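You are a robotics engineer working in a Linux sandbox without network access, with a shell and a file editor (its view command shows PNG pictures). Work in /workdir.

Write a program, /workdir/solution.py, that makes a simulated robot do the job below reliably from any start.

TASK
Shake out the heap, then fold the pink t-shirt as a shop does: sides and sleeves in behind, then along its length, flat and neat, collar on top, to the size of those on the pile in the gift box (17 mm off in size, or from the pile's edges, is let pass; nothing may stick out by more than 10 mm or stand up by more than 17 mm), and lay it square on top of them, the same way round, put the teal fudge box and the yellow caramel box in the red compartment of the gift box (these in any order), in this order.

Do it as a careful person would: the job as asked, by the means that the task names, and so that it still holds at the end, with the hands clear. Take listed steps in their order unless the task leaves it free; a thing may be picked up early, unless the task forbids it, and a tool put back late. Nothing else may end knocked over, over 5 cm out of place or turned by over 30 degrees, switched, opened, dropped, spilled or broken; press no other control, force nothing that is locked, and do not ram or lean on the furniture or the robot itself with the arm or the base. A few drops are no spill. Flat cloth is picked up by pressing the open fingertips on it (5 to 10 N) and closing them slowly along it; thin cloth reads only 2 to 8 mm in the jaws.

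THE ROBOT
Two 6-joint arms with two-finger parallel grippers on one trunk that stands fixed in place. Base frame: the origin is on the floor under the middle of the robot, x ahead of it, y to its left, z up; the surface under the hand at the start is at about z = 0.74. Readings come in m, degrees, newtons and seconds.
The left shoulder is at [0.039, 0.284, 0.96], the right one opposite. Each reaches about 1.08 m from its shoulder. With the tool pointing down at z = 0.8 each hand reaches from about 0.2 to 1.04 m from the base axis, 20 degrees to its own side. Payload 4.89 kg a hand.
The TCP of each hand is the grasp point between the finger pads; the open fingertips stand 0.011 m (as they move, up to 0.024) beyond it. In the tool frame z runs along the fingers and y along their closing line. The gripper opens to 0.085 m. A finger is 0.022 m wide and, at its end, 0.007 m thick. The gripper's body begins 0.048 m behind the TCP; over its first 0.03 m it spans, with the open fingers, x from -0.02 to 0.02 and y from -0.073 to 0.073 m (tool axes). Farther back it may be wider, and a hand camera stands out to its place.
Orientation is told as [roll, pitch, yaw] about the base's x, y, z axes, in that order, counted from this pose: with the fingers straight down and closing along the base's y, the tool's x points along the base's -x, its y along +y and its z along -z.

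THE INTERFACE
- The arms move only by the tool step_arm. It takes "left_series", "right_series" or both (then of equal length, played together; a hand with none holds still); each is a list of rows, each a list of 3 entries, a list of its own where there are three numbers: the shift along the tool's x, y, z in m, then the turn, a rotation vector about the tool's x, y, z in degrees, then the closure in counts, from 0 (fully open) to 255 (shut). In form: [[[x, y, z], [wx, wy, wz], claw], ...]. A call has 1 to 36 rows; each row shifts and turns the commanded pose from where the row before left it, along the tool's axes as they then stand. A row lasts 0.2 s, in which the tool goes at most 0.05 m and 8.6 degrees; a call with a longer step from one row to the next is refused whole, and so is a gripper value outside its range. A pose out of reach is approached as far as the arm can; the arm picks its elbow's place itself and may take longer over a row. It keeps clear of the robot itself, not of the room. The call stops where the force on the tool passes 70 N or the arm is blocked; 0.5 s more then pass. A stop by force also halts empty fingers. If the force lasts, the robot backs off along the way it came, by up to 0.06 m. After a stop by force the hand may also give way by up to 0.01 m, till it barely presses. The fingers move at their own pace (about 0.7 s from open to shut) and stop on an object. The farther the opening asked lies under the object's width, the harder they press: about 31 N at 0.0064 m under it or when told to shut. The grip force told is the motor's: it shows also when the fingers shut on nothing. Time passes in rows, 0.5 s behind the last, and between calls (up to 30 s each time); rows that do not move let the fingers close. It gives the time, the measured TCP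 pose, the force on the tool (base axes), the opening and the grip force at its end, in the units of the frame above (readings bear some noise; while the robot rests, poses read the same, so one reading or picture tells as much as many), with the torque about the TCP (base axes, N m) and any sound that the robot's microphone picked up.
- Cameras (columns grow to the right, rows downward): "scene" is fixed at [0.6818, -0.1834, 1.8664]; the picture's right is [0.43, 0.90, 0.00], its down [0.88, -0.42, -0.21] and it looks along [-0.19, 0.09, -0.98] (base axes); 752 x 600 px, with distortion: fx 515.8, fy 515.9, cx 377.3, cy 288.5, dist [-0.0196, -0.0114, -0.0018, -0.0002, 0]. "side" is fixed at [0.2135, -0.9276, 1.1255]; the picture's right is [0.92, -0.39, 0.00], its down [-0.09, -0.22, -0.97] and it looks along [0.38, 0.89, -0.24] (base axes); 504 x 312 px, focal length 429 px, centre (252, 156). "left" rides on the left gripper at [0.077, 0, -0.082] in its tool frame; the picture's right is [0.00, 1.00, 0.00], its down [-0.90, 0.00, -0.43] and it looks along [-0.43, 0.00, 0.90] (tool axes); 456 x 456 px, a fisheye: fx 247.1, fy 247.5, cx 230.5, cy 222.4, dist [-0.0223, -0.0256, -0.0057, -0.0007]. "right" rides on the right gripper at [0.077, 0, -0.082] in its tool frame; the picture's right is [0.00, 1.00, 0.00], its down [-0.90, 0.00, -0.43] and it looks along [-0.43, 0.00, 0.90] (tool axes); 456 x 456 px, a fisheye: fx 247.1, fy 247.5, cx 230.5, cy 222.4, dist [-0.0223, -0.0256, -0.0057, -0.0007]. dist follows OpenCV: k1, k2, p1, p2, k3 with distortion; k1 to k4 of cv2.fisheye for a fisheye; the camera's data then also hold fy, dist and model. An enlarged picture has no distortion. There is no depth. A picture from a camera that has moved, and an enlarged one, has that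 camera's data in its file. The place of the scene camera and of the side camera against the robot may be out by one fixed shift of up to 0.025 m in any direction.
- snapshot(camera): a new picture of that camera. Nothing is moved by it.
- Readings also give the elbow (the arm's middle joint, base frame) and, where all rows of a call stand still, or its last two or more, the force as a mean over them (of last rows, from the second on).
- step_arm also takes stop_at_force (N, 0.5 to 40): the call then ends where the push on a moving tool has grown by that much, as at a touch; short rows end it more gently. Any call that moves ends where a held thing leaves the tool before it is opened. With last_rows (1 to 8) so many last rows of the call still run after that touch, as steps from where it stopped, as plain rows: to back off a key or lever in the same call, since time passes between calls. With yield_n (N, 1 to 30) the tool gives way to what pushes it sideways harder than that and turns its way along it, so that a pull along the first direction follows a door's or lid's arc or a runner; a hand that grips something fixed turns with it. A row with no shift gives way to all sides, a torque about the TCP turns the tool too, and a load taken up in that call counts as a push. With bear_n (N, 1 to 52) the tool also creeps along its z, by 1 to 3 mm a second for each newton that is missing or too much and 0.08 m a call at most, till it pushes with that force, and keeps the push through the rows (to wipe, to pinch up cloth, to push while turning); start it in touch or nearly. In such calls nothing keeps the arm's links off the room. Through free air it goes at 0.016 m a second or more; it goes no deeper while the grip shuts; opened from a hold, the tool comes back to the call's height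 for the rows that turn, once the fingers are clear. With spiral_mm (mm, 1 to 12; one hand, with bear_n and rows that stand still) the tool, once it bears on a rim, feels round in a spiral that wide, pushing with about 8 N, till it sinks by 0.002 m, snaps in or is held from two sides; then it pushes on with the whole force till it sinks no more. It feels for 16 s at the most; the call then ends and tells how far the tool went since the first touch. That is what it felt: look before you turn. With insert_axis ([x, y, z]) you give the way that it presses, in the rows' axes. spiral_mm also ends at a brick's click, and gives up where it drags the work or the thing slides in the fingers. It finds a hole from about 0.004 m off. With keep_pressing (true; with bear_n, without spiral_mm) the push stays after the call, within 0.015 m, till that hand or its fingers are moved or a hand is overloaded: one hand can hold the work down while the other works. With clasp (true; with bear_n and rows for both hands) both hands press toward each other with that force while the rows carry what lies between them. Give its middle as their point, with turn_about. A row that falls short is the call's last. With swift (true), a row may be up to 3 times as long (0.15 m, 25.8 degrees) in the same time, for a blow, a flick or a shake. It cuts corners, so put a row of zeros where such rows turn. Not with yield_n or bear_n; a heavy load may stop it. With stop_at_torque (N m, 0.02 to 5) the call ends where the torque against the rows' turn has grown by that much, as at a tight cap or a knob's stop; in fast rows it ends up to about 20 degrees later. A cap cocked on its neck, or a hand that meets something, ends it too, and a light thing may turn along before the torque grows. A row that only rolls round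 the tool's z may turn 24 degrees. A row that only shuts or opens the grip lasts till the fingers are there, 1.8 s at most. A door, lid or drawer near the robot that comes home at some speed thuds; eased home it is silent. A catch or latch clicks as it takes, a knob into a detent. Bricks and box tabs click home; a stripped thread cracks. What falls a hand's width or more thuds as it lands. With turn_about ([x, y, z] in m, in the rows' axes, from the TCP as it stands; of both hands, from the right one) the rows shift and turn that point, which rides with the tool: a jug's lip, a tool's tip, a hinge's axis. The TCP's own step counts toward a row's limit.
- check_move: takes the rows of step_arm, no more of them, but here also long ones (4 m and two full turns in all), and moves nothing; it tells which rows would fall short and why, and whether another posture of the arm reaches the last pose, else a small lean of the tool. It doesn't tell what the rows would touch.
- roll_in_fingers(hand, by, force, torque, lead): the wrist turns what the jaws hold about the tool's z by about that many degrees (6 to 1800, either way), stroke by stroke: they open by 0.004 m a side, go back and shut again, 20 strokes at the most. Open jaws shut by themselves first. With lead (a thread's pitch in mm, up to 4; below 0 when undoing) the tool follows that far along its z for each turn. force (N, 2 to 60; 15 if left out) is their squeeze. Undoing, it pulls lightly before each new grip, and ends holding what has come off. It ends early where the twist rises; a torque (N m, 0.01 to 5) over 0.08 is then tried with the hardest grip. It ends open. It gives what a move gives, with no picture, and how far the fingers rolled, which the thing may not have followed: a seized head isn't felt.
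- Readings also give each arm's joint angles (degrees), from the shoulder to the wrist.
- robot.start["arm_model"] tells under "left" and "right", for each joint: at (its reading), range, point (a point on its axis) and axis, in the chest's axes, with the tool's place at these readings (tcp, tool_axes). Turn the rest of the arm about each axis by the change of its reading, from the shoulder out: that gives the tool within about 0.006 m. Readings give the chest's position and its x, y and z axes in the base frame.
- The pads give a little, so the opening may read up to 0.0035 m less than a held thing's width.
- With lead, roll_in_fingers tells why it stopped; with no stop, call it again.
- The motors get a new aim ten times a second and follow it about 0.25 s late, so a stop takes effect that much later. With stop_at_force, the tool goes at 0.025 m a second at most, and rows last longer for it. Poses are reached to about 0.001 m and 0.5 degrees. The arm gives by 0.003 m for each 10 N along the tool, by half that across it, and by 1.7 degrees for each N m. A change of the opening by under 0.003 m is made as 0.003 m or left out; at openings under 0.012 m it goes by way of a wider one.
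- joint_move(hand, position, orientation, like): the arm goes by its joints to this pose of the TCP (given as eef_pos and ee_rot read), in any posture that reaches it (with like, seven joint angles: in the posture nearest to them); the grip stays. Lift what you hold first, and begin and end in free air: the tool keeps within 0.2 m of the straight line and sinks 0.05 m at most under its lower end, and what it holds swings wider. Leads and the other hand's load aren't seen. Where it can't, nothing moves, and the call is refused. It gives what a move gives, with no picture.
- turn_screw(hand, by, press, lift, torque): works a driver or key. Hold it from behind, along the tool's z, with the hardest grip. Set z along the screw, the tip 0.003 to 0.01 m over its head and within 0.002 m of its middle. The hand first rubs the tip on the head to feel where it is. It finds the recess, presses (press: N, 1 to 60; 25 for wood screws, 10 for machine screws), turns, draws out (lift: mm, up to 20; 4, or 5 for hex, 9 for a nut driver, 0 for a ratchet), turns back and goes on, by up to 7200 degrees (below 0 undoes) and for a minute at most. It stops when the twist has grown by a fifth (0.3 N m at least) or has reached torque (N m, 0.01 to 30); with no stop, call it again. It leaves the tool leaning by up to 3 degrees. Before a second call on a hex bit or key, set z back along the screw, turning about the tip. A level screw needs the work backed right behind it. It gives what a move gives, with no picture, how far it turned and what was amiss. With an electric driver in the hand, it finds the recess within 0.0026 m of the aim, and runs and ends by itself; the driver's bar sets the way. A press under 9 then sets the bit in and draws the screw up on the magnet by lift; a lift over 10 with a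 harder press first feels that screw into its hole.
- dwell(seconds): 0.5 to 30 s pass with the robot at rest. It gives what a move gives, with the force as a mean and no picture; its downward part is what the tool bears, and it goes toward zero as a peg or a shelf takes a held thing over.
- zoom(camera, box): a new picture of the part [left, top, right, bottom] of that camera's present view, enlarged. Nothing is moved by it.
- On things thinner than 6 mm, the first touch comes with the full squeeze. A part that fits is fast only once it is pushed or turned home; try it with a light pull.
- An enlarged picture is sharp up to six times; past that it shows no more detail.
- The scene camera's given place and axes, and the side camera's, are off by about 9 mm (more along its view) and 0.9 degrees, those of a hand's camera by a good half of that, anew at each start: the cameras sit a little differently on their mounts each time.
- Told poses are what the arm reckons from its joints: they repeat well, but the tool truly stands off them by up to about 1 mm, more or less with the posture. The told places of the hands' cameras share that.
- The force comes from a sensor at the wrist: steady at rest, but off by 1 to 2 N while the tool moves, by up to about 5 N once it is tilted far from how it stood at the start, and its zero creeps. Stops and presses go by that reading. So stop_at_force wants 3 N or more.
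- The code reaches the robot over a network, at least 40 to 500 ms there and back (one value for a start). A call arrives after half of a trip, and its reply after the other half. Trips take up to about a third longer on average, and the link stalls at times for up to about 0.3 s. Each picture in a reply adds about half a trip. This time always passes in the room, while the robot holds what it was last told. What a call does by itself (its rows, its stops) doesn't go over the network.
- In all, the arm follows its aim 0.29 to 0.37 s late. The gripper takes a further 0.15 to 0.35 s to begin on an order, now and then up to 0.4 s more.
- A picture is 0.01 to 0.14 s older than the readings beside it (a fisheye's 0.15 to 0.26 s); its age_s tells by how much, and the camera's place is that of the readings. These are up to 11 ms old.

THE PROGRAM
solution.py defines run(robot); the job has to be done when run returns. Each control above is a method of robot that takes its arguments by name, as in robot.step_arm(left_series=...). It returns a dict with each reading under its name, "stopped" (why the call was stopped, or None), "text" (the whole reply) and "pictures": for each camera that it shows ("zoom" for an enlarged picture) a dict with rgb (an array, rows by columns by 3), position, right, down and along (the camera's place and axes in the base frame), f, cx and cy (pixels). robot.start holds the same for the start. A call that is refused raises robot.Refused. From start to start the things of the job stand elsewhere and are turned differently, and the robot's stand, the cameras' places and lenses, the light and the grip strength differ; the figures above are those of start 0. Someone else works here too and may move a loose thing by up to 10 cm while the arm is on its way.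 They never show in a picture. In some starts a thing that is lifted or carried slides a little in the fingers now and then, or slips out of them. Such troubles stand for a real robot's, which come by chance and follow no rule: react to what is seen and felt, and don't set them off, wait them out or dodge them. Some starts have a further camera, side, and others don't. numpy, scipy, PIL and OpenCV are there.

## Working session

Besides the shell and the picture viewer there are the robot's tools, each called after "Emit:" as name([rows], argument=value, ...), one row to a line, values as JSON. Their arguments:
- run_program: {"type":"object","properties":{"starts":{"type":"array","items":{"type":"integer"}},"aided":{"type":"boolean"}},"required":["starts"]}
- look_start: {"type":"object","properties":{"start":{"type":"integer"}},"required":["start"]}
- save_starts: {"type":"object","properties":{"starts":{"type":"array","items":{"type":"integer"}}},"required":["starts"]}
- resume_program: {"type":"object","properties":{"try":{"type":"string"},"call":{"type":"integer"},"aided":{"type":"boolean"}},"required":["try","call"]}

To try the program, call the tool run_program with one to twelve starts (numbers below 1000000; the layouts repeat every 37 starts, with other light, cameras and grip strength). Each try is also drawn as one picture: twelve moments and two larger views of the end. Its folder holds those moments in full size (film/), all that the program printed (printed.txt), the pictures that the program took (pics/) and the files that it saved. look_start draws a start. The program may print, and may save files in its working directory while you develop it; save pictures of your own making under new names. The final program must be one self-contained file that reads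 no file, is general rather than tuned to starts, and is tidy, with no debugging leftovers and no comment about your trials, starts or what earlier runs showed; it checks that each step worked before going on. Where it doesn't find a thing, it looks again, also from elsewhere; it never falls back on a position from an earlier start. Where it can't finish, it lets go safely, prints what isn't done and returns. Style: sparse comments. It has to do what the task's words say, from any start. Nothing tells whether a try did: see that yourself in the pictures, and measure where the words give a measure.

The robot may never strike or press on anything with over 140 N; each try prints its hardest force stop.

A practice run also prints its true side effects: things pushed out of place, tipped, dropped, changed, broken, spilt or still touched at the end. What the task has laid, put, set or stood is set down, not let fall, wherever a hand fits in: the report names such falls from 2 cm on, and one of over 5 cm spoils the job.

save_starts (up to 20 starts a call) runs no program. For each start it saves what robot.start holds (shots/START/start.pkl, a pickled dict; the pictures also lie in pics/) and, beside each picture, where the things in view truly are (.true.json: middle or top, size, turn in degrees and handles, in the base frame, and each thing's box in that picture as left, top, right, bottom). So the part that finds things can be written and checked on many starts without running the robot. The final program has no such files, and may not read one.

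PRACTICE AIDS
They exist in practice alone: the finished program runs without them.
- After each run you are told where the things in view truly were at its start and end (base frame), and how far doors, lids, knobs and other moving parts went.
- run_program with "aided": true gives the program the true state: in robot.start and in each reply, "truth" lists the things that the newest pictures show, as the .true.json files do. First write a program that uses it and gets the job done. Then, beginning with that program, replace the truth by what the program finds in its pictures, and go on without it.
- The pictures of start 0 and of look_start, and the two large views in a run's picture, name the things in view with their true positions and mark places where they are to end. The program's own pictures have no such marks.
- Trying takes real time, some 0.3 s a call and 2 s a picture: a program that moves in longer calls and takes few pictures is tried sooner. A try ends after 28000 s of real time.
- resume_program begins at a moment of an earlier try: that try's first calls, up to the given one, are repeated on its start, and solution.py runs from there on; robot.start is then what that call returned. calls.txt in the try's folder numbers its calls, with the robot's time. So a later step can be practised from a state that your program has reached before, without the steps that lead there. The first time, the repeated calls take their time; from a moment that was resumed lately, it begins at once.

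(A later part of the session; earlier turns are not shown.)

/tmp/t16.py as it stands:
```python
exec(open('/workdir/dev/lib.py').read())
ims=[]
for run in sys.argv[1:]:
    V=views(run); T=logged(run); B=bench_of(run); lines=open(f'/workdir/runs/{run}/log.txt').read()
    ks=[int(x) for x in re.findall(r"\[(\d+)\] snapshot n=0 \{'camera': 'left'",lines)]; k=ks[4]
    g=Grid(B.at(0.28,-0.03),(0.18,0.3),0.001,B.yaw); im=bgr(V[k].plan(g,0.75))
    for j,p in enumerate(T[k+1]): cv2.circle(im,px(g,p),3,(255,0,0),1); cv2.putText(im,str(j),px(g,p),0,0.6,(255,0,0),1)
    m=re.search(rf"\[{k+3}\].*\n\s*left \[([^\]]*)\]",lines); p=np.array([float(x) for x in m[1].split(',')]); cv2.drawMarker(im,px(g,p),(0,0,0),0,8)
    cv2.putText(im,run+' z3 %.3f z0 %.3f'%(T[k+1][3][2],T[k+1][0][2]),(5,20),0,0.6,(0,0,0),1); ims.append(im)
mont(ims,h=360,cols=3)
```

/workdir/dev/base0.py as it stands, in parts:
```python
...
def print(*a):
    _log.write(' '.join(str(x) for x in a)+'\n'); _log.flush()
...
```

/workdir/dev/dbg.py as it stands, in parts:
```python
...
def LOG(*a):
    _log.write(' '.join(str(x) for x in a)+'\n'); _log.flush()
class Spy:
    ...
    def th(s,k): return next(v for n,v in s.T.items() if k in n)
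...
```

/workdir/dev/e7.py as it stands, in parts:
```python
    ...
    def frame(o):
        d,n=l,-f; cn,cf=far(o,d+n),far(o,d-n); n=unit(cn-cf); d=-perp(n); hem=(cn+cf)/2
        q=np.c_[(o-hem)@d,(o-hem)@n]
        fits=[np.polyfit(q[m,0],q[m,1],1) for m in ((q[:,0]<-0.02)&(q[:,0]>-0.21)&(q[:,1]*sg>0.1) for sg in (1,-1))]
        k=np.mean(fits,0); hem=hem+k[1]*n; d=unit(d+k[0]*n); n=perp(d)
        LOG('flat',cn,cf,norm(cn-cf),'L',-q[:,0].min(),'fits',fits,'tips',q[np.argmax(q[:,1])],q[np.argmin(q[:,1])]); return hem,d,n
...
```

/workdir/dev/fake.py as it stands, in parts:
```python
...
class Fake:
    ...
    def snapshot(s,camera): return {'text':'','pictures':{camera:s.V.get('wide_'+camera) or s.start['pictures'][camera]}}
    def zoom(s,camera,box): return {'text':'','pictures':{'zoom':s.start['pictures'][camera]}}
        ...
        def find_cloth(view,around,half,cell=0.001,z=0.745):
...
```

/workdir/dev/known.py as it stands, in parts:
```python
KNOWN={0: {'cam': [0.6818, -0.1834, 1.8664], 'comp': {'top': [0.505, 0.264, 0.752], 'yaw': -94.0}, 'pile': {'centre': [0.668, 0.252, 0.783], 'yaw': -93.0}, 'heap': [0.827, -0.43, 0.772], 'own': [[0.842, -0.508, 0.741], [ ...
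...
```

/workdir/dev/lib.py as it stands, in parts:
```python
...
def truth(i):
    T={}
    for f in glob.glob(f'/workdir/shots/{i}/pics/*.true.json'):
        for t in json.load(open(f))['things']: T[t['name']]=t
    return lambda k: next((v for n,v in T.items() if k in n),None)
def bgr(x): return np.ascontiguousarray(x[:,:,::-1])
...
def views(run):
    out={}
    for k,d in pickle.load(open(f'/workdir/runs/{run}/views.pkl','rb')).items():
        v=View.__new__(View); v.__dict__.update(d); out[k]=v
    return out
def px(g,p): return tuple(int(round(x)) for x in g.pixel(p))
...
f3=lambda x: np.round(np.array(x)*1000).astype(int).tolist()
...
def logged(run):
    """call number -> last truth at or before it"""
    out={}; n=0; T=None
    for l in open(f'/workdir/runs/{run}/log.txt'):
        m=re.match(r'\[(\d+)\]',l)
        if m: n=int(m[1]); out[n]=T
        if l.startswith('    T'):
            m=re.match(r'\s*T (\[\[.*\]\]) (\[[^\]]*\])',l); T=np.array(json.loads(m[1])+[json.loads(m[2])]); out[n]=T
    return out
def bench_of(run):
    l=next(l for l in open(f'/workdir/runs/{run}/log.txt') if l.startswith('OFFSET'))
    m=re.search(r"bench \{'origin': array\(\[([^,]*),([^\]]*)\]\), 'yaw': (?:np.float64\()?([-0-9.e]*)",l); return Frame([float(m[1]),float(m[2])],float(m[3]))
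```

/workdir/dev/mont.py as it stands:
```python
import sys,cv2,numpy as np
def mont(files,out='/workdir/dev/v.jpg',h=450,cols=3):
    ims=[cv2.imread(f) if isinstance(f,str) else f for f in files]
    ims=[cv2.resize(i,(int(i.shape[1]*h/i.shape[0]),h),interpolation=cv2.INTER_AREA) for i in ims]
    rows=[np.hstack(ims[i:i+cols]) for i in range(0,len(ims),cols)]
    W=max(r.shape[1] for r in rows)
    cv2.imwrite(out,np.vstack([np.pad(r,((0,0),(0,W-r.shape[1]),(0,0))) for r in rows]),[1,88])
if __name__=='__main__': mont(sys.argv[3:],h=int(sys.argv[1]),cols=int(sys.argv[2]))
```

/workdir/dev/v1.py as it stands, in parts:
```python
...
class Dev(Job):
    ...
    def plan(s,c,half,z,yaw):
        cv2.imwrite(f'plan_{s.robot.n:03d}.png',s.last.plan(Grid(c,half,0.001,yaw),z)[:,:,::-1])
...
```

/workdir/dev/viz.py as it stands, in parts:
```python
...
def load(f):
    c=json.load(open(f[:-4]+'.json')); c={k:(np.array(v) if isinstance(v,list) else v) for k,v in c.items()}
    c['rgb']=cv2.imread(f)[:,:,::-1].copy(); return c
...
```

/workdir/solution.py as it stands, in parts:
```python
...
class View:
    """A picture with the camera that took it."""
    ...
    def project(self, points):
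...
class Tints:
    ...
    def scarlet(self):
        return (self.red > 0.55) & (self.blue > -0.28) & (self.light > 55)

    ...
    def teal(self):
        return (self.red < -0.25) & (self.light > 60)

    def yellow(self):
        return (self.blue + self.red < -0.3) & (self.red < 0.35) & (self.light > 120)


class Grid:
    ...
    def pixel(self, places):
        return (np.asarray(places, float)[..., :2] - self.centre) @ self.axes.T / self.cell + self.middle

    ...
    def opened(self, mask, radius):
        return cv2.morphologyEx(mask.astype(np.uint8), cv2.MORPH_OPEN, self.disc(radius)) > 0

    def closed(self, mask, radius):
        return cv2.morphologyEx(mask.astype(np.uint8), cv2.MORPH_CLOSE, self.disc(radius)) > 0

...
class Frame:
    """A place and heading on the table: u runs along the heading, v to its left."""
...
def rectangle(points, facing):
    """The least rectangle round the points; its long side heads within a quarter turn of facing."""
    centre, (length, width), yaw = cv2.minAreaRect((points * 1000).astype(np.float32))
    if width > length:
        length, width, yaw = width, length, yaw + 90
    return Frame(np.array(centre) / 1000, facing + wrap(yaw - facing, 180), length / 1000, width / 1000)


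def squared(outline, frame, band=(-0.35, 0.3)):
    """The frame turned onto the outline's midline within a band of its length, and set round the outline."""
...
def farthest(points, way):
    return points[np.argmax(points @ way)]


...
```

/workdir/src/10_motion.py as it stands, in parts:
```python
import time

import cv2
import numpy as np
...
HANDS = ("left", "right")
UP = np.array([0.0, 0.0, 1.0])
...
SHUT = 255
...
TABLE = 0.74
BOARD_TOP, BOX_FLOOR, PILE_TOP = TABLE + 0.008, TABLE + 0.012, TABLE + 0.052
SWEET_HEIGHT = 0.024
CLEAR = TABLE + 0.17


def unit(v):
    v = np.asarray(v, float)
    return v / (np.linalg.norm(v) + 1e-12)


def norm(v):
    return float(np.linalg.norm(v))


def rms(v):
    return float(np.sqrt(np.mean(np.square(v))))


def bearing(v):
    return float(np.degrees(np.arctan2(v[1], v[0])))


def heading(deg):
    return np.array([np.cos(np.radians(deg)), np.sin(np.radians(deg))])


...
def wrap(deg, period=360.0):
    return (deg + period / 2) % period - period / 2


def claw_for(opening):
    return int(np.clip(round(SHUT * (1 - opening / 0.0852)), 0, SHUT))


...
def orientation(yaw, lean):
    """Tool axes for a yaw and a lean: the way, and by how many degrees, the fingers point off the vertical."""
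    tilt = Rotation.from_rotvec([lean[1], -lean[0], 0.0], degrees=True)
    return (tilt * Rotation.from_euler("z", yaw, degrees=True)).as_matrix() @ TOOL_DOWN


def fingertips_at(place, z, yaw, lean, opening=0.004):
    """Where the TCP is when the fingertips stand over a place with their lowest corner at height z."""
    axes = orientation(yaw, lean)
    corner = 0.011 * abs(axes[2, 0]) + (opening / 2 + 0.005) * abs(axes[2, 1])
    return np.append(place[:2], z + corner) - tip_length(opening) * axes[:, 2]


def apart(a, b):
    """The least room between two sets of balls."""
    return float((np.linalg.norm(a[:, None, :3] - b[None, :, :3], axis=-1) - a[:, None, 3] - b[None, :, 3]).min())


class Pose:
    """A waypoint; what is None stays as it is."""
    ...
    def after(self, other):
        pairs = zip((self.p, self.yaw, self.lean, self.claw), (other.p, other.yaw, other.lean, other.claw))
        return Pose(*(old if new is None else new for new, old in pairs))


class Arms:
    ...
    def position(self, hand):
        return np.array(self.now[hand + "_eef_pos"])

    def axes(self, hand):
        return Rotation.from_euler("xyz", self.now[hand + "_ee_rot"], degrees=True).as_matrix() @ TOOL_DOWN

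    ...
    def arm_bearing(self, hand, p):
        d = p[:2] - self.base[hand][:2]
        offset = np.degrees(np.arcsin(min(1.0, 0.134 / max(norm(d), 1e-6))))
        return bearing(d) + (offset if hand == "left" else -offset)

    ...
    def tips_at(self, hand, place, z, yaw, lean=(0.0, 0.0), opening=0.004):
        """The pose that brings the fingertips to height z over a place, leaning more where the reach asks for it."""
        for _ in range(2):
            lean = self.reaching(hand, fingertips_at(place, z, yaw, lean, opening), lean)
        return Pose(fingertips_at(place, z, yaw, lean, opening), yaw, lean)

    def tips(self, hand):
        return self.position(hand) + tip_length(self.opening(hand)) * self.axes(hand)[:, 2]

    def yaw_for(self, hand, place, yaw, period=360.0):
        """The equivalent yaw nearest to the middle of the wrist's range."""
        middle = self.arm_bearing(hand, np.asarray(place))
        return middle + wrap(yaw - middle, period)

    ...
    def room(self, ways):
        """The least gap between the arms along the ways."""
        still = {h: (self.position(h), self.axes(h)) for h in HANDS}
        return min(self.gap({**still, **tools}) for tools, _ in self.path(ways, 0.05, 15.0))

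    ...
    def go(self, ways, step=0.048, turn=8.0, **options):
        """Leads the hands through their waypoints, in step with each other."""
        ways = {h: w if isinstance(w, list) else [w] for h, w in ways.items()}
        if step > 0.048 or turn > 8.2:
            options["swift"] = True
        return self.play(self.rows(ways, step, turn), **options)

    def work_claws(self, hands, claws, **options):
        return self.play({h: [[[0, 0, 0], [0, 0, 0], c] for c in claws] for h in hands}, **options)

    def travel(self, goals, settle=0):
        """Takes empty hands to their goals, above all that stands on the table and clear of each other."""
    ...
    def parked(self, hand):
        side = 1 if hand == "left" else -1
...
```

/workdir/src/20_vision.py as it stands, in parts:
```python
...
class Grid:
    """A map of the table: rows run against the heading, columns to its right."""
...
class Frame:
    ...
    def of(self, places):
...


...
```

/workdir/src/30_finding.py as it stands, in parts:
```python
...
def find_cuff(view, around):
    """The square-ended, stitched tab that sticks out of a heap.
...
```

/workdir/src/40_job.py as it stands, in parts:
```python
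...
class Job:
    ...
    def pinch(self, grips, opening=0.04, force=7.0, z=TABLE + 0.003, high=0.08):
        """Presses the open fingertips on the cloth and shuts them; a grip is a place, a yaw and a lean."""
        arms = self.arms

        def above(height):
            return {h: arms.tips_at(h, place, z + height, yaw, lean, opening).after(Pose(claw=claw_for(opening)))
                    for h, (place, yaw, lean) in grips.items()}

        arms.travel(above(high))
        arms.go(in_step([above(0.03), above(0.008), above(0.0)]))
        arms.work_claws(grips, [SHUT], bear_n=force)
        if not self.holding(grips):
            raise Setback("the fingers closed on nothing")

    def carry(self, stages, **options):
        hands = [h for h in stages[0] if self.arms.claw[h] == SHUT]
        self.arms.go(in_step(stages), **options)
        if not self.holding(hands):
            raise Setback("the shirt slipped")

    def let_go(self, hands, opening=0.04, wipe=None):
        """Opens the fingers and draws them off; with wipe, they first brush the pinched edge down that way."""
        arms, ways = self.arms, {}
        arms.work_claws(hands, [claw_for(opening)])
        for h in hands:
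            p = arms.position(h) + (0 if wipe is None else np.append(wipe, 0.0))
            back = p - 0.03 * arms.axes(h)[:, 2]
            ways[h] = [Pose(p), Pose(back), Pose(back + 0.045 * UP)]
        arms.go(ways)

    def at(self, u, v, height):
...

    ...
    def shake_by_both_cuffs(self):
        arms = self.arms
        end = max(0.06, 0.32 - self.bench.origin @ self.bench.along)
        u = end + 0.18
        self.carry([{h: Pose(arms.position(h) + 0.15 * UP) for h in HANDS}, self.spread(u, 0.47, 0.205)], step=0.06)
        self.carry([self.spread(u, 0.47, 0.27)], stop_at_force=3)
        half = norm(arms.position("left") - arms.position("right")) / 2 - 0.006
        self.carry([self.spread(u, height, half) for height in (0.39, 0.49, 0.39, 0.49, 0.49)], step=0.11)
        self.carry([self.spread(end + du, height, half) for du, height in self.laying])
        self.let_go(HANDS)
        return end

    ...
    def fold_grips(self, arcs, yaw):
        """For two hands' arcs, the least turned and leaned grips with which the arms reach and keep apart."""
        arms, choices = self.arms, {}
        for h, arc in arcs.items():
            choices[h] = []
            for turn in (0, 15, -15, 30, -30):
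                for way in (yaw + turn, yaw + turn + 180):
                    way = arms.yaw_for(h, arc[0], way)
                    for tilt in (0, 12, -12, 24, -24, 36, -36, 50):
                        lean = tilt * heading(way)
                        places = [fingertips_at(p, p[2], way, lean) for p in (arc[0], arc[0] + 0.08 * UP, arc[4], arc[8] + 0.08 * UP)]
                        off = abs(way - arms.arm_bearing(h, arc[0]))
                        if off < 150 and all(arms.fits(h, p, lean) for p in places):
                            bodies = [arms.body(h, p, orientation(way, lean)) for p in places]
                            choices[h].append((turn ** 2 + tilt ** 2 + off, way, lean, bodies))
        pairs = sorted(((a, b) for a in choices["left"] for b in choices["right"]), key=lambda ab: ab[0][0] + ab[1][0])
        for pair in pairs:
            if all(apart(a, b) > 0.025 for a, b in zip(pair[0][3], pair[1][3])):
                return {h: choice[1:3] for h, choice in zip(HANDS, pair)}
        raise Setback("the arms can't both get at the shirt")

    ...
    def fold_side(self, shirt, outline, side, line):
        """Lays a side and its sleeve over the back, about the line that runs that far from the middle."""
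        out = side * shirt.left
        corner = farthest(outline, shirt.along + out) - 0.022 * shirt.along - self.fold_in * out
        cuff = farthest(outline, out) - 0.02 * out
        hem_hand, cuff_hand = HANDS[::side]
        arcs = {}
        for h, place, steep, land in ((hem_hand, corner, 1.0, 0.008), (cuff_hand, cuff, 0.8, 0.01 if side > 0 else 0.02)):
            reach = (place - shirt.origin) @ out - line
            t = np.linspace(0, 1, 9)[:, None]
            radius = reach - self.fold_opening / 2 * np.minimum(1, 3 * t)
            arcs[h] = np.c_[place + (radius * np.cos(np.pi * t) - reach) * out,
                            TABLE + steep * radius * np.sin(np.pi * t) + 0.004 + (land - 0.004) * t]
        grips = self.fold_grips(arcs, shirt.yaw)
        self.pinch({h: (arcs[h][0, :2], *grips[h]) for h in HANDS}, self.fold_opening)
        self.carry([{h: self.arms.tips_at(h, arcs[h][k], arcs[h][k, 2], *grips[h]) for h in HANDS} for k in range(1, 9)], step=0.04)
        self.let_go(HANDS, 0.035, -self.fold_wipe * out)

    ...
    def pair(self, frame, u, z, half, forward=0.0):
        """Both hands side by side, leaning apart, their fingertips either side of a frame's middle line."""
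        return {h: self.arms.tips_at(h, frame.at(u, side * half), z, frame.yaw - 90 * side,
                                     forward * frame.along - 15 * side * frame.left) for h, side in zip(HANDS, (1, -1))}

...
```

View /workdir/dev/v.jpg

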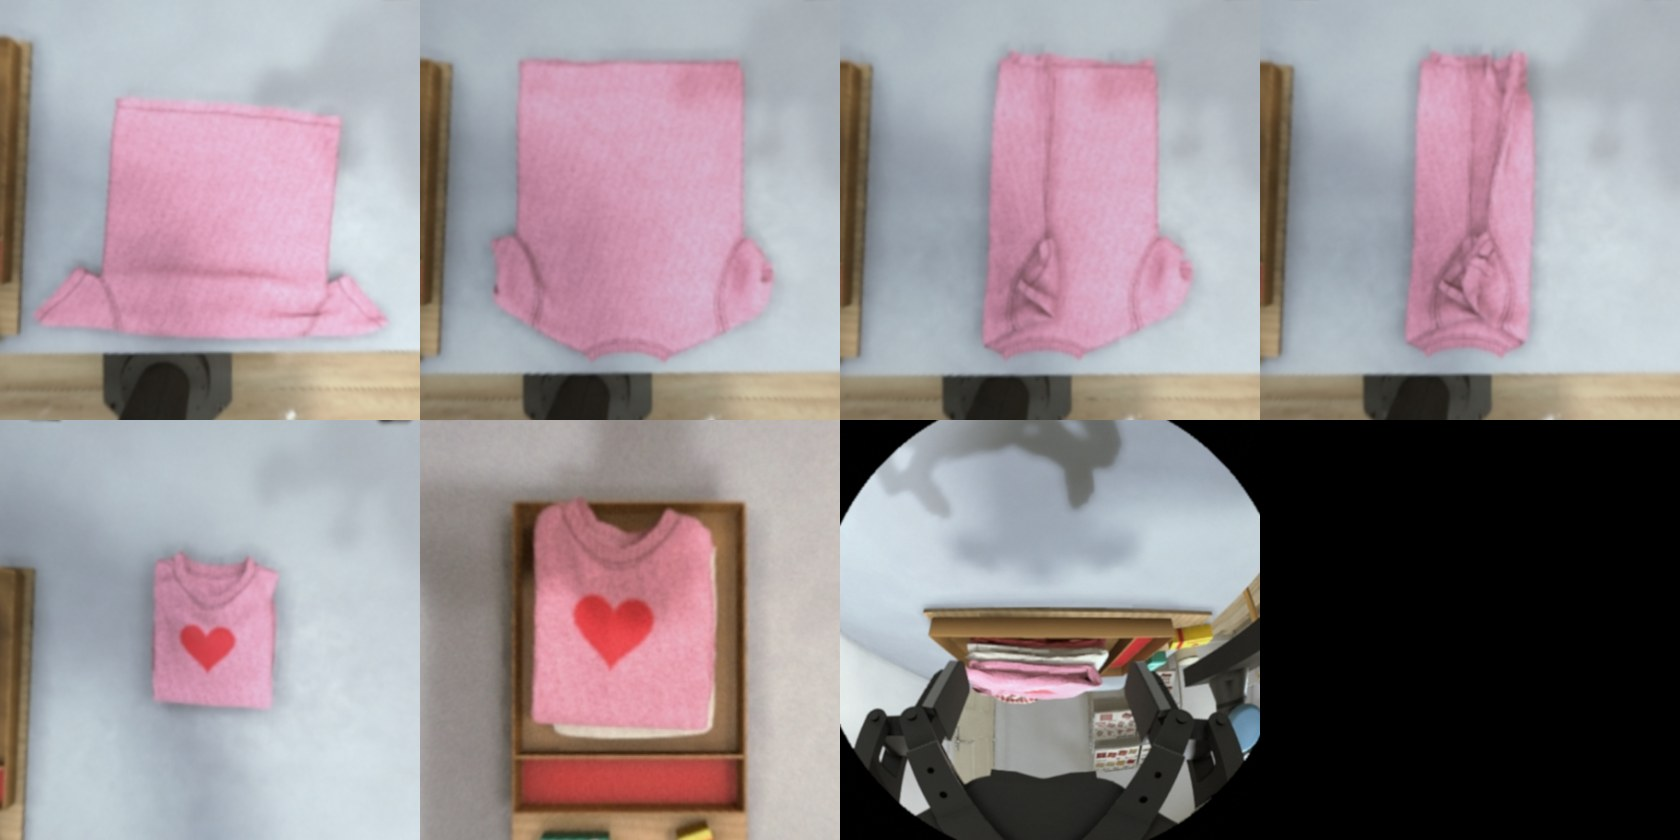

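```bash
cd /workdir && python3 /tmp/t16.py 014_start1 014_start18 014_start19 014_start5 014_start7 014_start9 015_start1 015_start11 015_start18 015_start19 015_start7 015_start9; tail -1 runs/015_start9/log.txt; for r in 015_start9 015_start11 015_start1; do echo $r; grep '^    T' runs/$r/log.txt | awk '{print $NF}' | tr '\n' ' '; echo; done; python3 - <<'E'
import json
for t in json.load(open('/workdir/shots/9/pics/000_scene.true.json'))['things']: print(t)
E
```

```text
{'name': 'pink t-shirt', 'centre': [0.623, 0.253, 0.808], 'corners': [[0.521, 0.178, 0.825], [0.716, 0.162, 0.803], [0.739, 0.323, 0.807], [0.534, 0.342, 0.809]], 'top_z': 0.828, 'own_corners': [[0.717, 0.26, 0.801], [0.709, 0.198, 0.806], [0.609, 0.208, 0.814], [0.61, 0.332, 0.803]], 'lies_open': 0.25, 'neck': [0.72, 0.247, 0.796]}
015_start9
0.851 0.851 0.849 1.349 0.78 0.78 0.78 0.78 0.78 1.205 1.206 1.227 0.768 0.769 0.769 0.767 0.777 0.777 0.777 0.777 0.772 0.806 0.802 0.778 0.778 0.778 0.777 0.777 0.783 0.787 0.787 0.787 0.786 0.786 0.786 0.795 0.782 0.781 0.799 1.051 1.051 1.051 1.033 1.033 1.033 0.86 0.86 0.86 0.848 0.828 
015_start11
0.851 0.851 0.849 1.35 0.78 0.78 0.78 0.78 0.78 1.205 1.204 1.226 0.769 0.771 0.771 0.771 0.77 0.768 0.764 0.763 0.761 0.761 0.771 0.771 0.765 0.765 0.765 0.777 0.777 0.776 0.776 0.776 1.237 1.237 1.237 1.22 1.22 1.22 1.003 1.003 1.003 0.834 0.834 0.834 0.854 0.839 
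015_start1
0.851 0.851 0.849 1.346 0.778 0.778 0.778 0.779 1.202 1.204 1.223 0.77 0.766 0.766 0.766 0.765 0.773 0.773 0.773 0.773 0.773 0.798 0.795 0.8 0.8 0.8 0.8 0.799 0.799 0.8 0.8 1.254 1.255 1.255 1.236 1.236 1.236 1.013 1.013 1.013 0.847 0.847 0.852 0.842 
{'name': 'pink t-shirt', 'centre': [0.735, -0.347, 0.772], 'corners': [[0.616, -0.374, 0.743], [0.649, -0.42, 0.744], [0.862, -0.348, 0.748], [0.813, -0.272, 0.742]], 'top_z': 0.851, 'own_corners': [[0.708, -0.422, 0.741], [0.729, -0.352, 0.741], [0.845, -0.339, 0.741], [0.642, -0.368, 0.741]], 'lies_open': 0.21, 'neck': [0.788, -0.278, 0.745], 'box': [374, 427, 488, 517]}
{'name': 'teal fudge box', 'centre': [0.382, 0.319, 0.76], 'size': [0.075, 0.036, 0.024], 'yaw': -93.0, 'tilt': 0, 'foot_top_z': [0.748, 0.772], 'box': [414, 123, 443, 158]}
{'name': 'red compartment of the gift box', 'top': [0.457, 0.255, 0.752], 'size': [0.242, 0.056], 'yaw': -93.0}
{'name': 'yellow caramel box', 'centre': [0.364, 0.178, 0.76], 'size': [0.075, 0.036, 0.024], 'yaw': 16.0, 'tilt': 0, 'foot_top_z': [0.748, 0.772], 'box': [376, 172, 411, 196]}
{'name': 'folded white t-shirt', 'centre': [0.62, 0.245, 0.783], 'size': [0.189, 0.229, 0.021], 'yaw': -93.0, 'tilt': 0, 'foot_top_z': [0.773, 0.794], 'box': [450, 158, 560, 261]}
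{'name': 'folded red t-shirt', 'centre': [0.626, 0.243, 0.762], 'size': [0.189, 0.229, 0.021], 'yaw': -93.0, 'tilt': 0, 'foot_top_z': [0.75, 0.774], 'box': [449, 213, 558, 263]}
{'name': 'brown gift box', 'centre': [0.593, 0.247, 0.762], 'size': [0.25, 0.335, 0.028], 'yaw': -93.0, 'tilt': 0, 'foot_top_z': [0.748, 0.776], 'box': [405, 126, 585, 286]}
{'name': 'present board', 'centre': [0.561, 0.249, 0.744], 'size': [0.27, 0.42, 0.008], 'yaw': -93.0, 'tilt': 0, 'foot_top_z': [0.74, 0.748], 'box': [376, 115, 585, 293]}
```

View /workdir/dev/v.jpg

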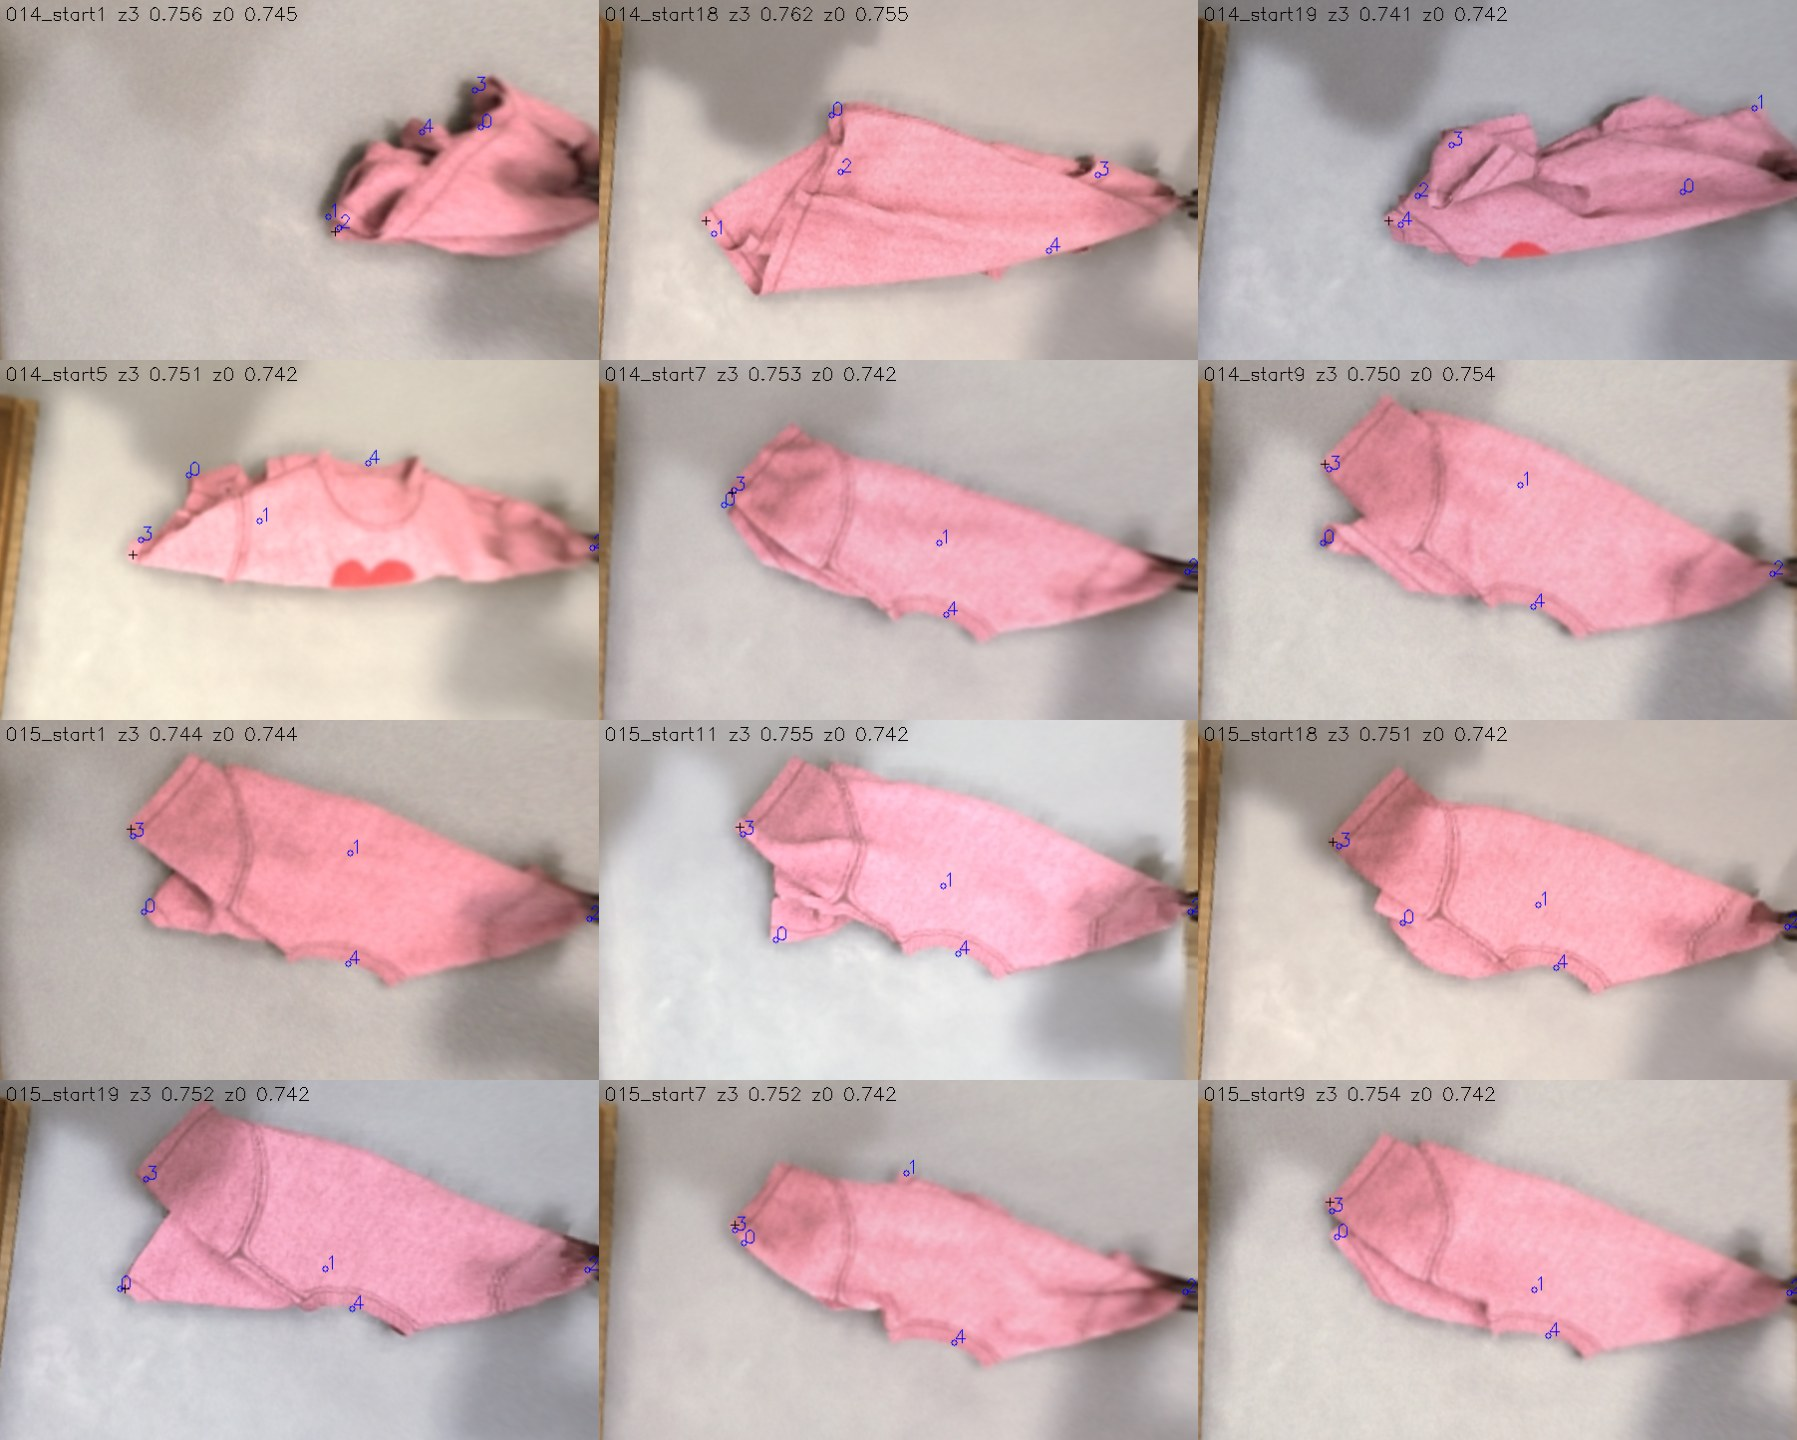

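```bash
cd /workdir && cat > /tmp/t17.py <<'E'
exec(open('/workdir/dev/lib.py').read())
ims=[]
for run in sys.argv[1:]:
    V=views(run); T=logged(run); B=bench_of(run); lines=open(f'/workdir/runs/{run}/log.txt').read()
    ks=[int(x) for x in re.findall(r"\[(\d+)\] snapshot n=0 \{'camera': 'left'",lines)]; k=ks[4]
    g=Grid(B.at(0.28,0.1),(0.18,0.18),0.001,B.yaw); im=bgr(V[k].plan(g,0.75))
    t=time.time(); s,c=find_cuff(V[k],B.at(0.27,0.08)); t=time.time()-t
    if c: cv2.arrowedLine(im,px(g,c.origin),px(g,c.at(0.03)),(255,0,0),2)
    kr=[int(x) for x in re.findall(r"\[(\d+)\] snapshot n=0 \{'camera': 'right'",lines) if int(x)<k]
    hs=[round(find_cuff(V[j],KNOWN[int(run.split('start')[1])]['heap'])[0],1) for j in kr[1:]]
    print(run,round(s,1),round(t,1),'heap',hs)
    cv2.putText(im,run+' %.1f'%s,(5,20),0,0.6,(0,0,0),1); ims.append(im)
mont(ims,h=300,cols=6)
E
python3 /tmp/t17.py 014_start1 014_start18 014_start19 014_start5 014_start7 014_start9 015_start1 015_start11 015_start18 015_start19 015_start7 015_start9
cat > /tmp/t18.py <<'E'
exec(open('/workdir/dev/lib.py').read())
for run in sys.argv[1:]:
    V=views(run); B=bench_of(run); lines=open(f'/workdir/runs/{run}/log.txt').read()
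    print(run,re.search(r'VAR.*',lines)[0], re.search(r"PILE.*?'width': np.float64\(([0-9.]{6})",lines)[1])
    for k in (40,49,58):
        if k not in V: continue
        o=find_cloth(V[k],B.at(0.3),0.4,z=0.745); u,v=B.of(o).T; h=u.max()
        print('  ',k,f3([u.min(),h]),[(f3(v[abs(u-h+d)<0.003].max()),f3(v[abs(u-h+d)<0.003].min())) for d in (0.03,0.1,0.17,0.24,0.31,0.38) if (abs(u-h+d)<0.003).any()])
E
python3 /tmp/t18.py 015_start1 015_start11 015_start18 015_start7 015_start9
```

```text
014_start1 -6.3 0.3 heap [np.float32(1.6), np.float32(1.7), 0.2, np.float32(2.2), 0.8]
014_start18 2.3 0.3 heap [np.float32(2.0), 2.7, 0.6, np.float32(1.4), 0.5]
014_start19 -7.2 0.3 heap [3.2, 2.6, 0.5, 2.1, 0.8]
014_start5 -6.6 0.3 heap [4.5, 3.6, 1.2, 2.6, 0.8]
014_start7 -3.4 0.3 heap [np.float32(2.5), 3.0, 1.0]
014_start9 0.8 0.4 heap [np.float32(1.0), np.float32(1.1), np.float32(0.7), np.float32(-8.3), np.float32(-1.5)]
015_start1 0.7 0.3 heap [np.float32(1.4), np.float32(1.2), np.float32(0.8)]
015_start11 0.2 0.3 heap [np.float32(0.8), np.float32(1.0), np.float32(0.8)]
015_start18 2.3 0.2 heap [np.float32(2.5), 2.7, 1.6]
015_start19 1.4 0.3 heap [2.9, 2.5, 1.7]
015_start7 -2.8 0.3 heap [np.float32(2.4), 3.2, 1.3]
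015_start9 -1.8 0.3 heap [np.float32(0.9), np.float32(1.2), np.float32(1.1)]
015_start1 VAR {} 0.1858
   40 [70, 513] [(165, -160), (165, -162), (165, -163), (165, -166), (180, -204), (172, -189)]
   49 [69, 514] [(95, -138), (95, -141), (93, -142), (88, -145), (85, -202), (99, -165)]
   58 [69, 516] [(81, -77), (82, -87), (82, -91), (79, -94), (78, -95), (90, -94)]
015_start11 VAR {'fold_opening': 0.03, 'fold_in': 0.011, 'hang': 0} 0.1849
   40 [157, 588] [(162, -163), (159, -164), (158, -163), (157, -163), (236, -240), (148, -164)]
   49 [161, 596] [(95, -155), (93, -157), (89, -157), (85, -159), (85, -236), (84, -170)]
   58 [163, 602] [(84, -89), (84, -93), (83, -97), (81, -98), (80, -98), (79, -97)]
015_start18 VAR {'fold_wipe': 0.04} 0.1852
   40 [22, 456] [(159, -161), (158, -164), (158, -165), (159, -167), (189, -232), (148, -164)]
   49 [27, 467] [(90, -148), (91, -152), (90, -155), (88, -159), (89, -230), (93, -160)]
   58 [27, 470] [(88, -76), (85, -85), (82, -90), (80, -90), (79, -90), (83, -90)]
015_start7 VAR {'fold_wipe': 0, 'hem_wipe': 0} 0.1806
   40 [19, 451] [(159, -162), (162, -161), (162, -161), (161, -162), (196, -219), (146, -152)]
   49 [27, 465] [(90, -146), (91, -147), (91, -150), (91, -153), (91, -221), (94, -157)]
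   58 [29, 469] [(72, -95), (78, -94), (82, -90), (85, -87), (86, -86), (91, -84)]
015_start9 VAR {'end': 'far'} 0.1857
   40 [25, 456] [(157, -163), (161, -162), (161, -161), (163, -162), (190, -205), (148, -157)]
   49 [29, 469] [(73, -151), (81, -154), (84, -154), (87, -153), (89, -203), (95, -168)]
   58 [32, 470] [(71, -82), (76, -90), (78, -92), (81, -91), (84, -87), (91, -85)]
```

View /workdir/dev/v.jpg

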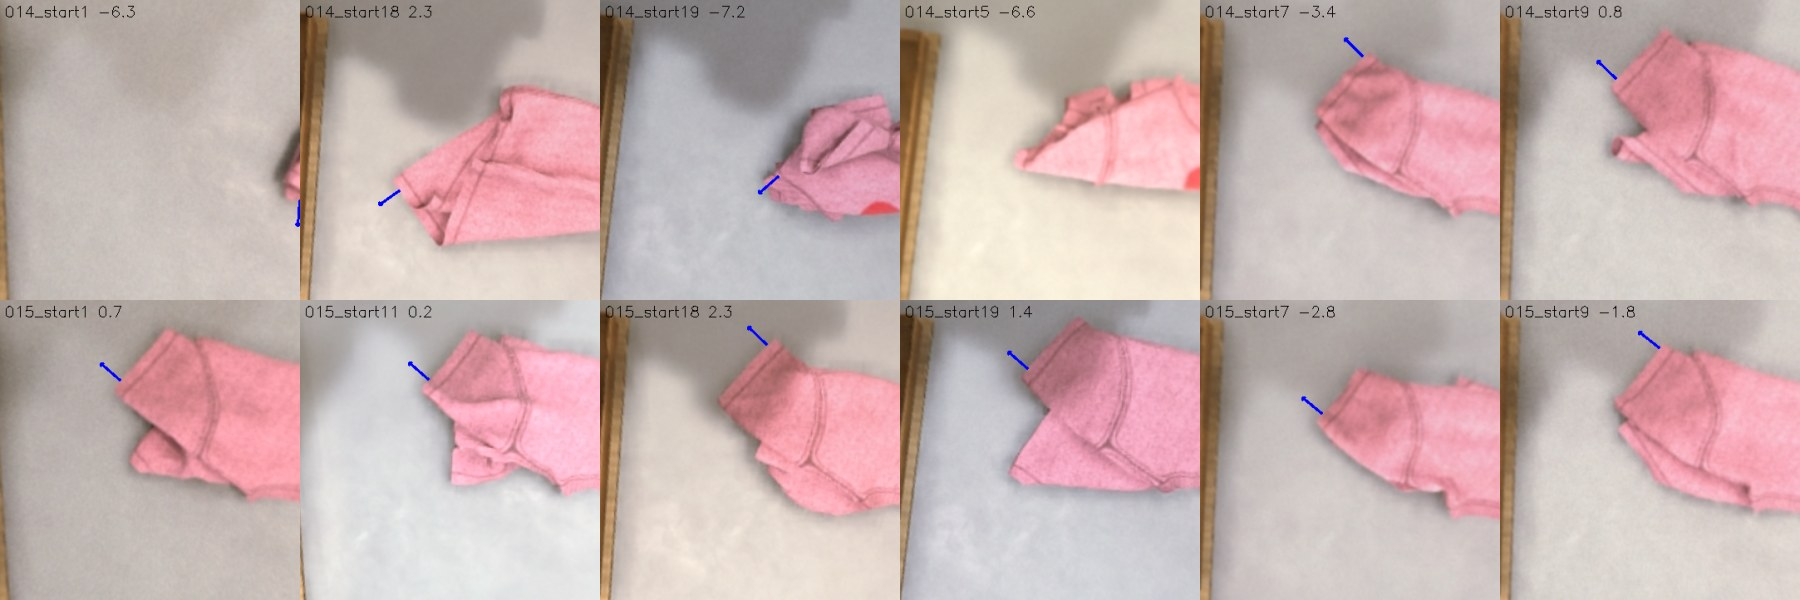

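```bash
cd /workdir && mkdir -p old && cp -r src old/src_015 && git -C /workdir status 2>/dev/null | head -1; rm src/40_job.py
python3 - <<'E'
import re
p='/workdir/src/10_motion.py'; s=open(p).read()
s=s.replace("import time\n\n","")
s=s.replace('''SWEET_HEIGHT = 0.024
CLEAR = TABLE + 0.17
''','''CLEAR = TABLE + 0.17
SWEET_LENGTH, SWEET_HEIGHT = 0.075, 0.024
SHIRT_LENGTH = 0.43


class Setback(Exception):
    """A step didn't work."""


class Missed(Setback):
    """A grasp took nothing, so the step can simply be tried again."""
''')
s=s.replace('''def claw_for(''','''def first_found(results):
    return next((result for result in results if result is not None), None)


def in_step(stages):
    return {h: [stage[h] for stage in stages] for h in stages[0]}


def claw_for(''')
open(p,'w').write(s)
p='/workdir/dev/dbg.py'; s=open(p).read()
if 'import time' not in s: open(p,'w').write('\nimport time\n'+s)
E
cat > src/30_finding.py <<'E'


def find_cloth(view, around, half, cell=0.001, z=TABLE + 0.005):
    """The outline of the pink shirt, or None."""
    grid = Grid(around, half, cell)
    tints = view.tints(grid, z)
    pink = grid.opened(tints.pink(), 0.004)
    blobs = grid.blobs(pink, 0.008)
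    return grid.outline(blobs[0]) if blobs else None


def print_area(view, outline, z):
    """How much of the red print on the shirt's front shows within an outline."""
    grid = Grid(outline.mean(0), 0.35, 0.002)
    inside = cv2.fillPoly(np.zeros(grid.shape, np.uint8), [grid.pixel(outline).astype(np.int32)], 1)
    return (grid.opened(view.tints(grid, z).scarlet(), 0.006) & (inside > 0)).sum() * grid.cell ** 2


def find_pile(view, around, half, cell=0.001):
    """The top shirt of the pile: a pale rectangle round a red print."""
    grid = Grid(around, half, cell)
    tints = view.tints(grid, PILE_TOP)
    pale = grid.opened(tints.pale(), 0.004)
    for top in grid.blobs(pale, 0.025, 0.055):
        pile = rectangle(grid.outline(top), 0.0)
        printed = (top & tints.scarlet()).sum() * cell ** 2 > 0.001
        if printed and top.sum() * cell ** 2 > 0.85 * pile.length * pile.width and pile.length < 1.5 * pile.width:
            return squared(grid.outline(top), pile)
    return None


def find_compartment(view, pile):
    """The long red floor beside the pile, with any sweets on it, heading to the pile's left."""
    grid = Grid(pile.origin, 0.32, 0.001)
    tints = view.tints(grid, BOX_FLOOR)
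    red = tints.scarlet()
    for mask in (red, grid.closed(red | tints.teal() | tints.yellow(), 0.003)):
        for blob in grid.blobs(grid.opened(mask, 0.004), 0.006, 0.025):
            floor = rectangle(grid.outline(blob), pile.yaw + 90)
            if floor.length > 3 * floor.width and floor.length > 1.15 * pile.width:
                return floor
    return None


def find_box(view, around, half, cell=0.001):
    """The pile, heading away from the compartment, and the compartment; or None."""
    pile = find_pile(view, around, half, cell)
    floor = pile and find_compartment(view, pile)
    if floor is None:
        return None
    return Frame(pile.at(0.003), floor.yaw - 90, pile.length + 0.007, pile.width + 0.007), floor


def find_table_edge(view, pile):
    """The table's near edge to the right of the gift box, heading into the table; None where it isn't seen."""
    best, edge = 0.45, None
    for yaw in pile.yaw + np.arange(-14, 14.1, 1.0):
        grid = Grid(pile.at(-0.3, -0.42), (0.16, 0.2), 0.004, yaw)
        tints = view.tints(grid, TABLE)
        seen = tints.light > 12
        floor = np.where(tints.light < 70, 1.0, np.clip((-tints.blue - 0.06) / 0.1, 0, 1))
        rise = ((floor[2:] - floor[:-2]) * (seen[2:] & seen[:-2])).mean(1)
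        rise = np.convolve(rise, [0.25, 0.5, 0.25], "same")
        if rise.max() > best:
            best, edge = rise.max(), Frame(grid.place([grid.middle[0], np.argmax(rise) + 1]), yaw)
    return edge


def find_cuff(view, outline, z):
    """The square-ended, stitched tab that sticks out of the cloth.

    Gives a score, a frame that heads outward from the tab's end, and the side of its longer edge: the sleeve's top.
    """
    tree, inside = cKDTree(outline), outline.mean(0)
    grid = Grid(inside, 0.35, 0.001)
    shade = np.log(cv2.GaussianBlur(view.plan(grid, z).astype(np.float32).sum(-1), (0, 0), 0.8) + 10)
    rim = np.array([(0.0, v) for v in np.linspace(-0.031, 0.031, 11)]
                   + [(-u, side * 0.039) for side in (1, -1) for u in (0.008, 0.014, 0.02, 0.028, 0.036)])
    band = np.mgrid[-0.02:-0.0025:0.001, -0.03:0.031:0.002][..., None]
    best = (-np.inf, None, 0)
    for first in outline[::3]:
        for second in outline[np.abs(np.linalg.norm(outline - first, axis=1) - 0.06) < 0.0007]:
            tab = Frame((first + second) / 2, bearing(second - first) - 90)
            if tab.along @ unit(tab.origin - inside) > 0.6:
                off = tree.query(tab.at(rim[:, :1], rim[:, 1:]))[0]
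                left, right = rms(off[11:16]), rms(off[16:])
                misfit = 0.5 * rms(off[:11]) + 0.6 * rms(off[[11, 12, 16, 17]]) + min(left, right)
                across = cv2.remap(shade, grid.pixel(tab.at(*band)).astype(np.float32), None, cv2.INTER_LINEAR)
                across = ndimage.uniform_filter1d(across, 5, axis=1)
                stitch = np.percentile((np.minimum(across[:-8], across[8:]) - across[4:-4]).max(0), 20)
                score = 80 * min(stitch, 0.1) - 1000 * misfit
                if score > best[0]:
                    best = (score, tab, np.sign(right - left))
    return best


def find_sweet(view, around, half, colour, z):
    """The upper face of a sweet box, its top at height z."""
    grid = Grid(around, half, max(0.0007, np.max(half) / 450))
    tints = view.tints(grid, z)
    for blob in grid.blobs(grid.closed(grid.opened(getattr(tints, colour)(), 0.0007), 0.011), 0.0013, 0.0045):
        lid = rectangle(grid.outline(blob), 90.0)
        if 1.5 < lid.length / lid.width < 3.5 and 0.06 < lid.length < 0.1:
            return lid
    return None


def shift_between(first, second, around, half, z):
    """How far the things round a place lie in the second view from where they lie in the first."""
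    grid = Grid(around, half, 0.001)
    plans = [cv2.GaussianBlur(view.tints(grid, z).red.clip(0, 0.6), (0, 0), 1.5) for view in (first, second)]
    margin = 35
    match = cv2.matchTemplate(plans[1], plans[0][margin:-margin, margin:-margin], cv2.TM_CCOEFF_NORMED)
    _, quality, _, best = cv2.minMaxLoc(match)
    return (np.array(best) - margin) @ grid.axes * grid.cell if quality > 0.85 else None


def hem_corners(outline, frame):
    """The far corners of the shirt, left and right."""
    return [farthest(outline, frame.along + side * frame.left) for side in (1, -1)]


def body_of(outline, frame):
    """A frame at the middle of the hem, heading away from the collar, with the size of the shirt's body; or None."""
    left, right = hem_corners(outline, frame)
    shirt = Frame((left + right) / 2, bearing(left - right) - 90)
    u, v = shirt.of(outline).T
    edges = [(u < -0.05) & (u > -0.2) & (side * v > 0.04) for side in (1, -1)]
    if min(edge.sum() for edge in edges) < 60:
        return None
    fits = [np.polyfit(u[edge], v[edge], 1) for edge in edges]
    slope, offset = np.mean(fits, 0)
    width = np.polyval(fits[0] - fits[1], -0.13)
    shirt = Frame(shirt.at(0, offset), shirt.yaw + np.degrees(np.arctan(slope)))
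    u, v = shirt.of(outline).T
    hem = np.median(u[(np.abs(v) < 0.35 * width) & (u > -0.1)])
    return Frame(shirt.at(hem), shirt.yaw, hem - u.min(), width)


def sticking_out(outline, frame):
    """How far anything stands out of the straight long sides of a folded shirt."""
    u, v = frame.of(outline).T
    sides = [side * v[(side * v > 0.3 * frame.width) & (np.abs(u) < 0.4 * frame.length)] for side in (1, -1)]
    return max(v.max() - np.median(sides[0]), -v.min() - np.median(sides[1]))
E
cat > src/40_site.py <<'E'


class Eyes:
    """The hand cameras, with how far each sits off its told place."""

    LOOKOUTS = (((0.58, 0.24, 0), (0.62, -0.33, 0)), ((0.8, 0.3, -20), (0.8, -0.3, 20)),
                ((0.45, 0.45, 30), (0.45, -0.5, -40)), ((0.55, 0.1, -60), (0.7, -0.55, 90)))

    def __init__(self, arms):
        self.arms = arms
        self.offset = {h: np.zeros(3) for h in HANDS}

    def view(self, hand):
        view = View(self.arms.robot.snapshot(camera=hand)["pictures"][hand])
        view.position += self.arms.axes(hand) @ self.offset[hand]
        return view

    def over(self, hand, place, height, yaw):
        """The pose that holds a camera at a height above a place, or as near to it as the arm gets upright."""
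        base = self.arms.base[hand][:2]
        tool = np.asarray(place[:2]) + 0.077 * heading(yaw)
        tool = base + unit(tool - base) * np.clip(norm(tool - base), 0.3, 0.84)
        return Pose(np.append(tool, TABLE + height - 0.082), self.arms.yaw_for(hand, tool, yaw), (0, 0), 0)

    def look(self, hand, place, height, yaw, others=None):
        self.arms.travel({hand: self.over(hand, place, height, yaw), **(others or {})}, settle=1)
        return self.view(hand)

    def look_round(self):
        """Yields both hands' pictures of the table, from one pair of places after another."""
        for places in self.LOOKOUTS:
            self.arms.travel({h: Pose((x, y, TABLE + 0.42), yaw, (0, 0), 0) for h, (x, y, yaw) in zip(HANDS, places)}, 1)
            yield [self.view(h) for h in HANDS]

    def search(self, finder, name):
        found = first_found(finder(view) for views in self.look_round() for view in views)
        if found is None:
            raise Setback(f"{name} is nowhere to be seen")
        return found

    def true_up(self, places, heights):
        """Sees the same things from one spot with each hand turned both ways: half their shift is the camera's error."""
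        arms, views = self.arms, {h: [] for h in places}
        away = {h: p[:2] - arms.base[h][:2] for h, p in places.items()}
        spots = {h: arms.base[h][:2] + unit(d) * np.clip(norm(d), 0.42, 0.8) for h, d in away.items()}
        for turn in (-90, 90):
            arms.travel({h: self.over(h, spot, heights[h], arms.arm_bearing(h, spot) + turn) for h, spot in spots.items()}, 1)
            for h in places:
                views[h].append(self.view(h))
        for h, (first, second) in views.items():
            shift = shift_between(first, second, places[h], 0.17, places[h][2])
            if shift is not None and norm(shift) < 0.04:
                half = np.append(shift / 2, 0.0)
                self.offset[h] -= arms.axes(h).T @ half
                first.position += half
                second.position -= half
        return views


class Site:
    """Where the pile and the compartment are, and the bench: the clear stretch of table to their right."""

    WHOLE_TABLE = ((0.7, 0.0), (0.6, 0.85), 0.003)

    def __init__(self, arms):
        self.arms, self.eyes = arms, Eyes(arms)
        box = cloth = None
        for views in self.eyes.look_round():
            box = box or first_found(find_box(view, *self.WHOLE_TABLE) for view in views)
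            cloth = first_found(find_cloth(view, *self.WHOLE_TABLE) for view in views[::-1])
            if box and cloth is not None:
                break
        else:
            raise Setback("the gift box or the shirt is nowhere to be seen")
        self.pile, self.compartment = box
        edge = find_table_edge(views[1], self.pile) or Frame(self.compartment.origin - 0.11 * self.pile.along, self.pile.yaw)
        self.bench = Frame(edge.at(0, edge.of(self.compartment.origin)[1] - 0.41), edge.yaw)
        self.edge = self.bench.origin @ self.bench.along
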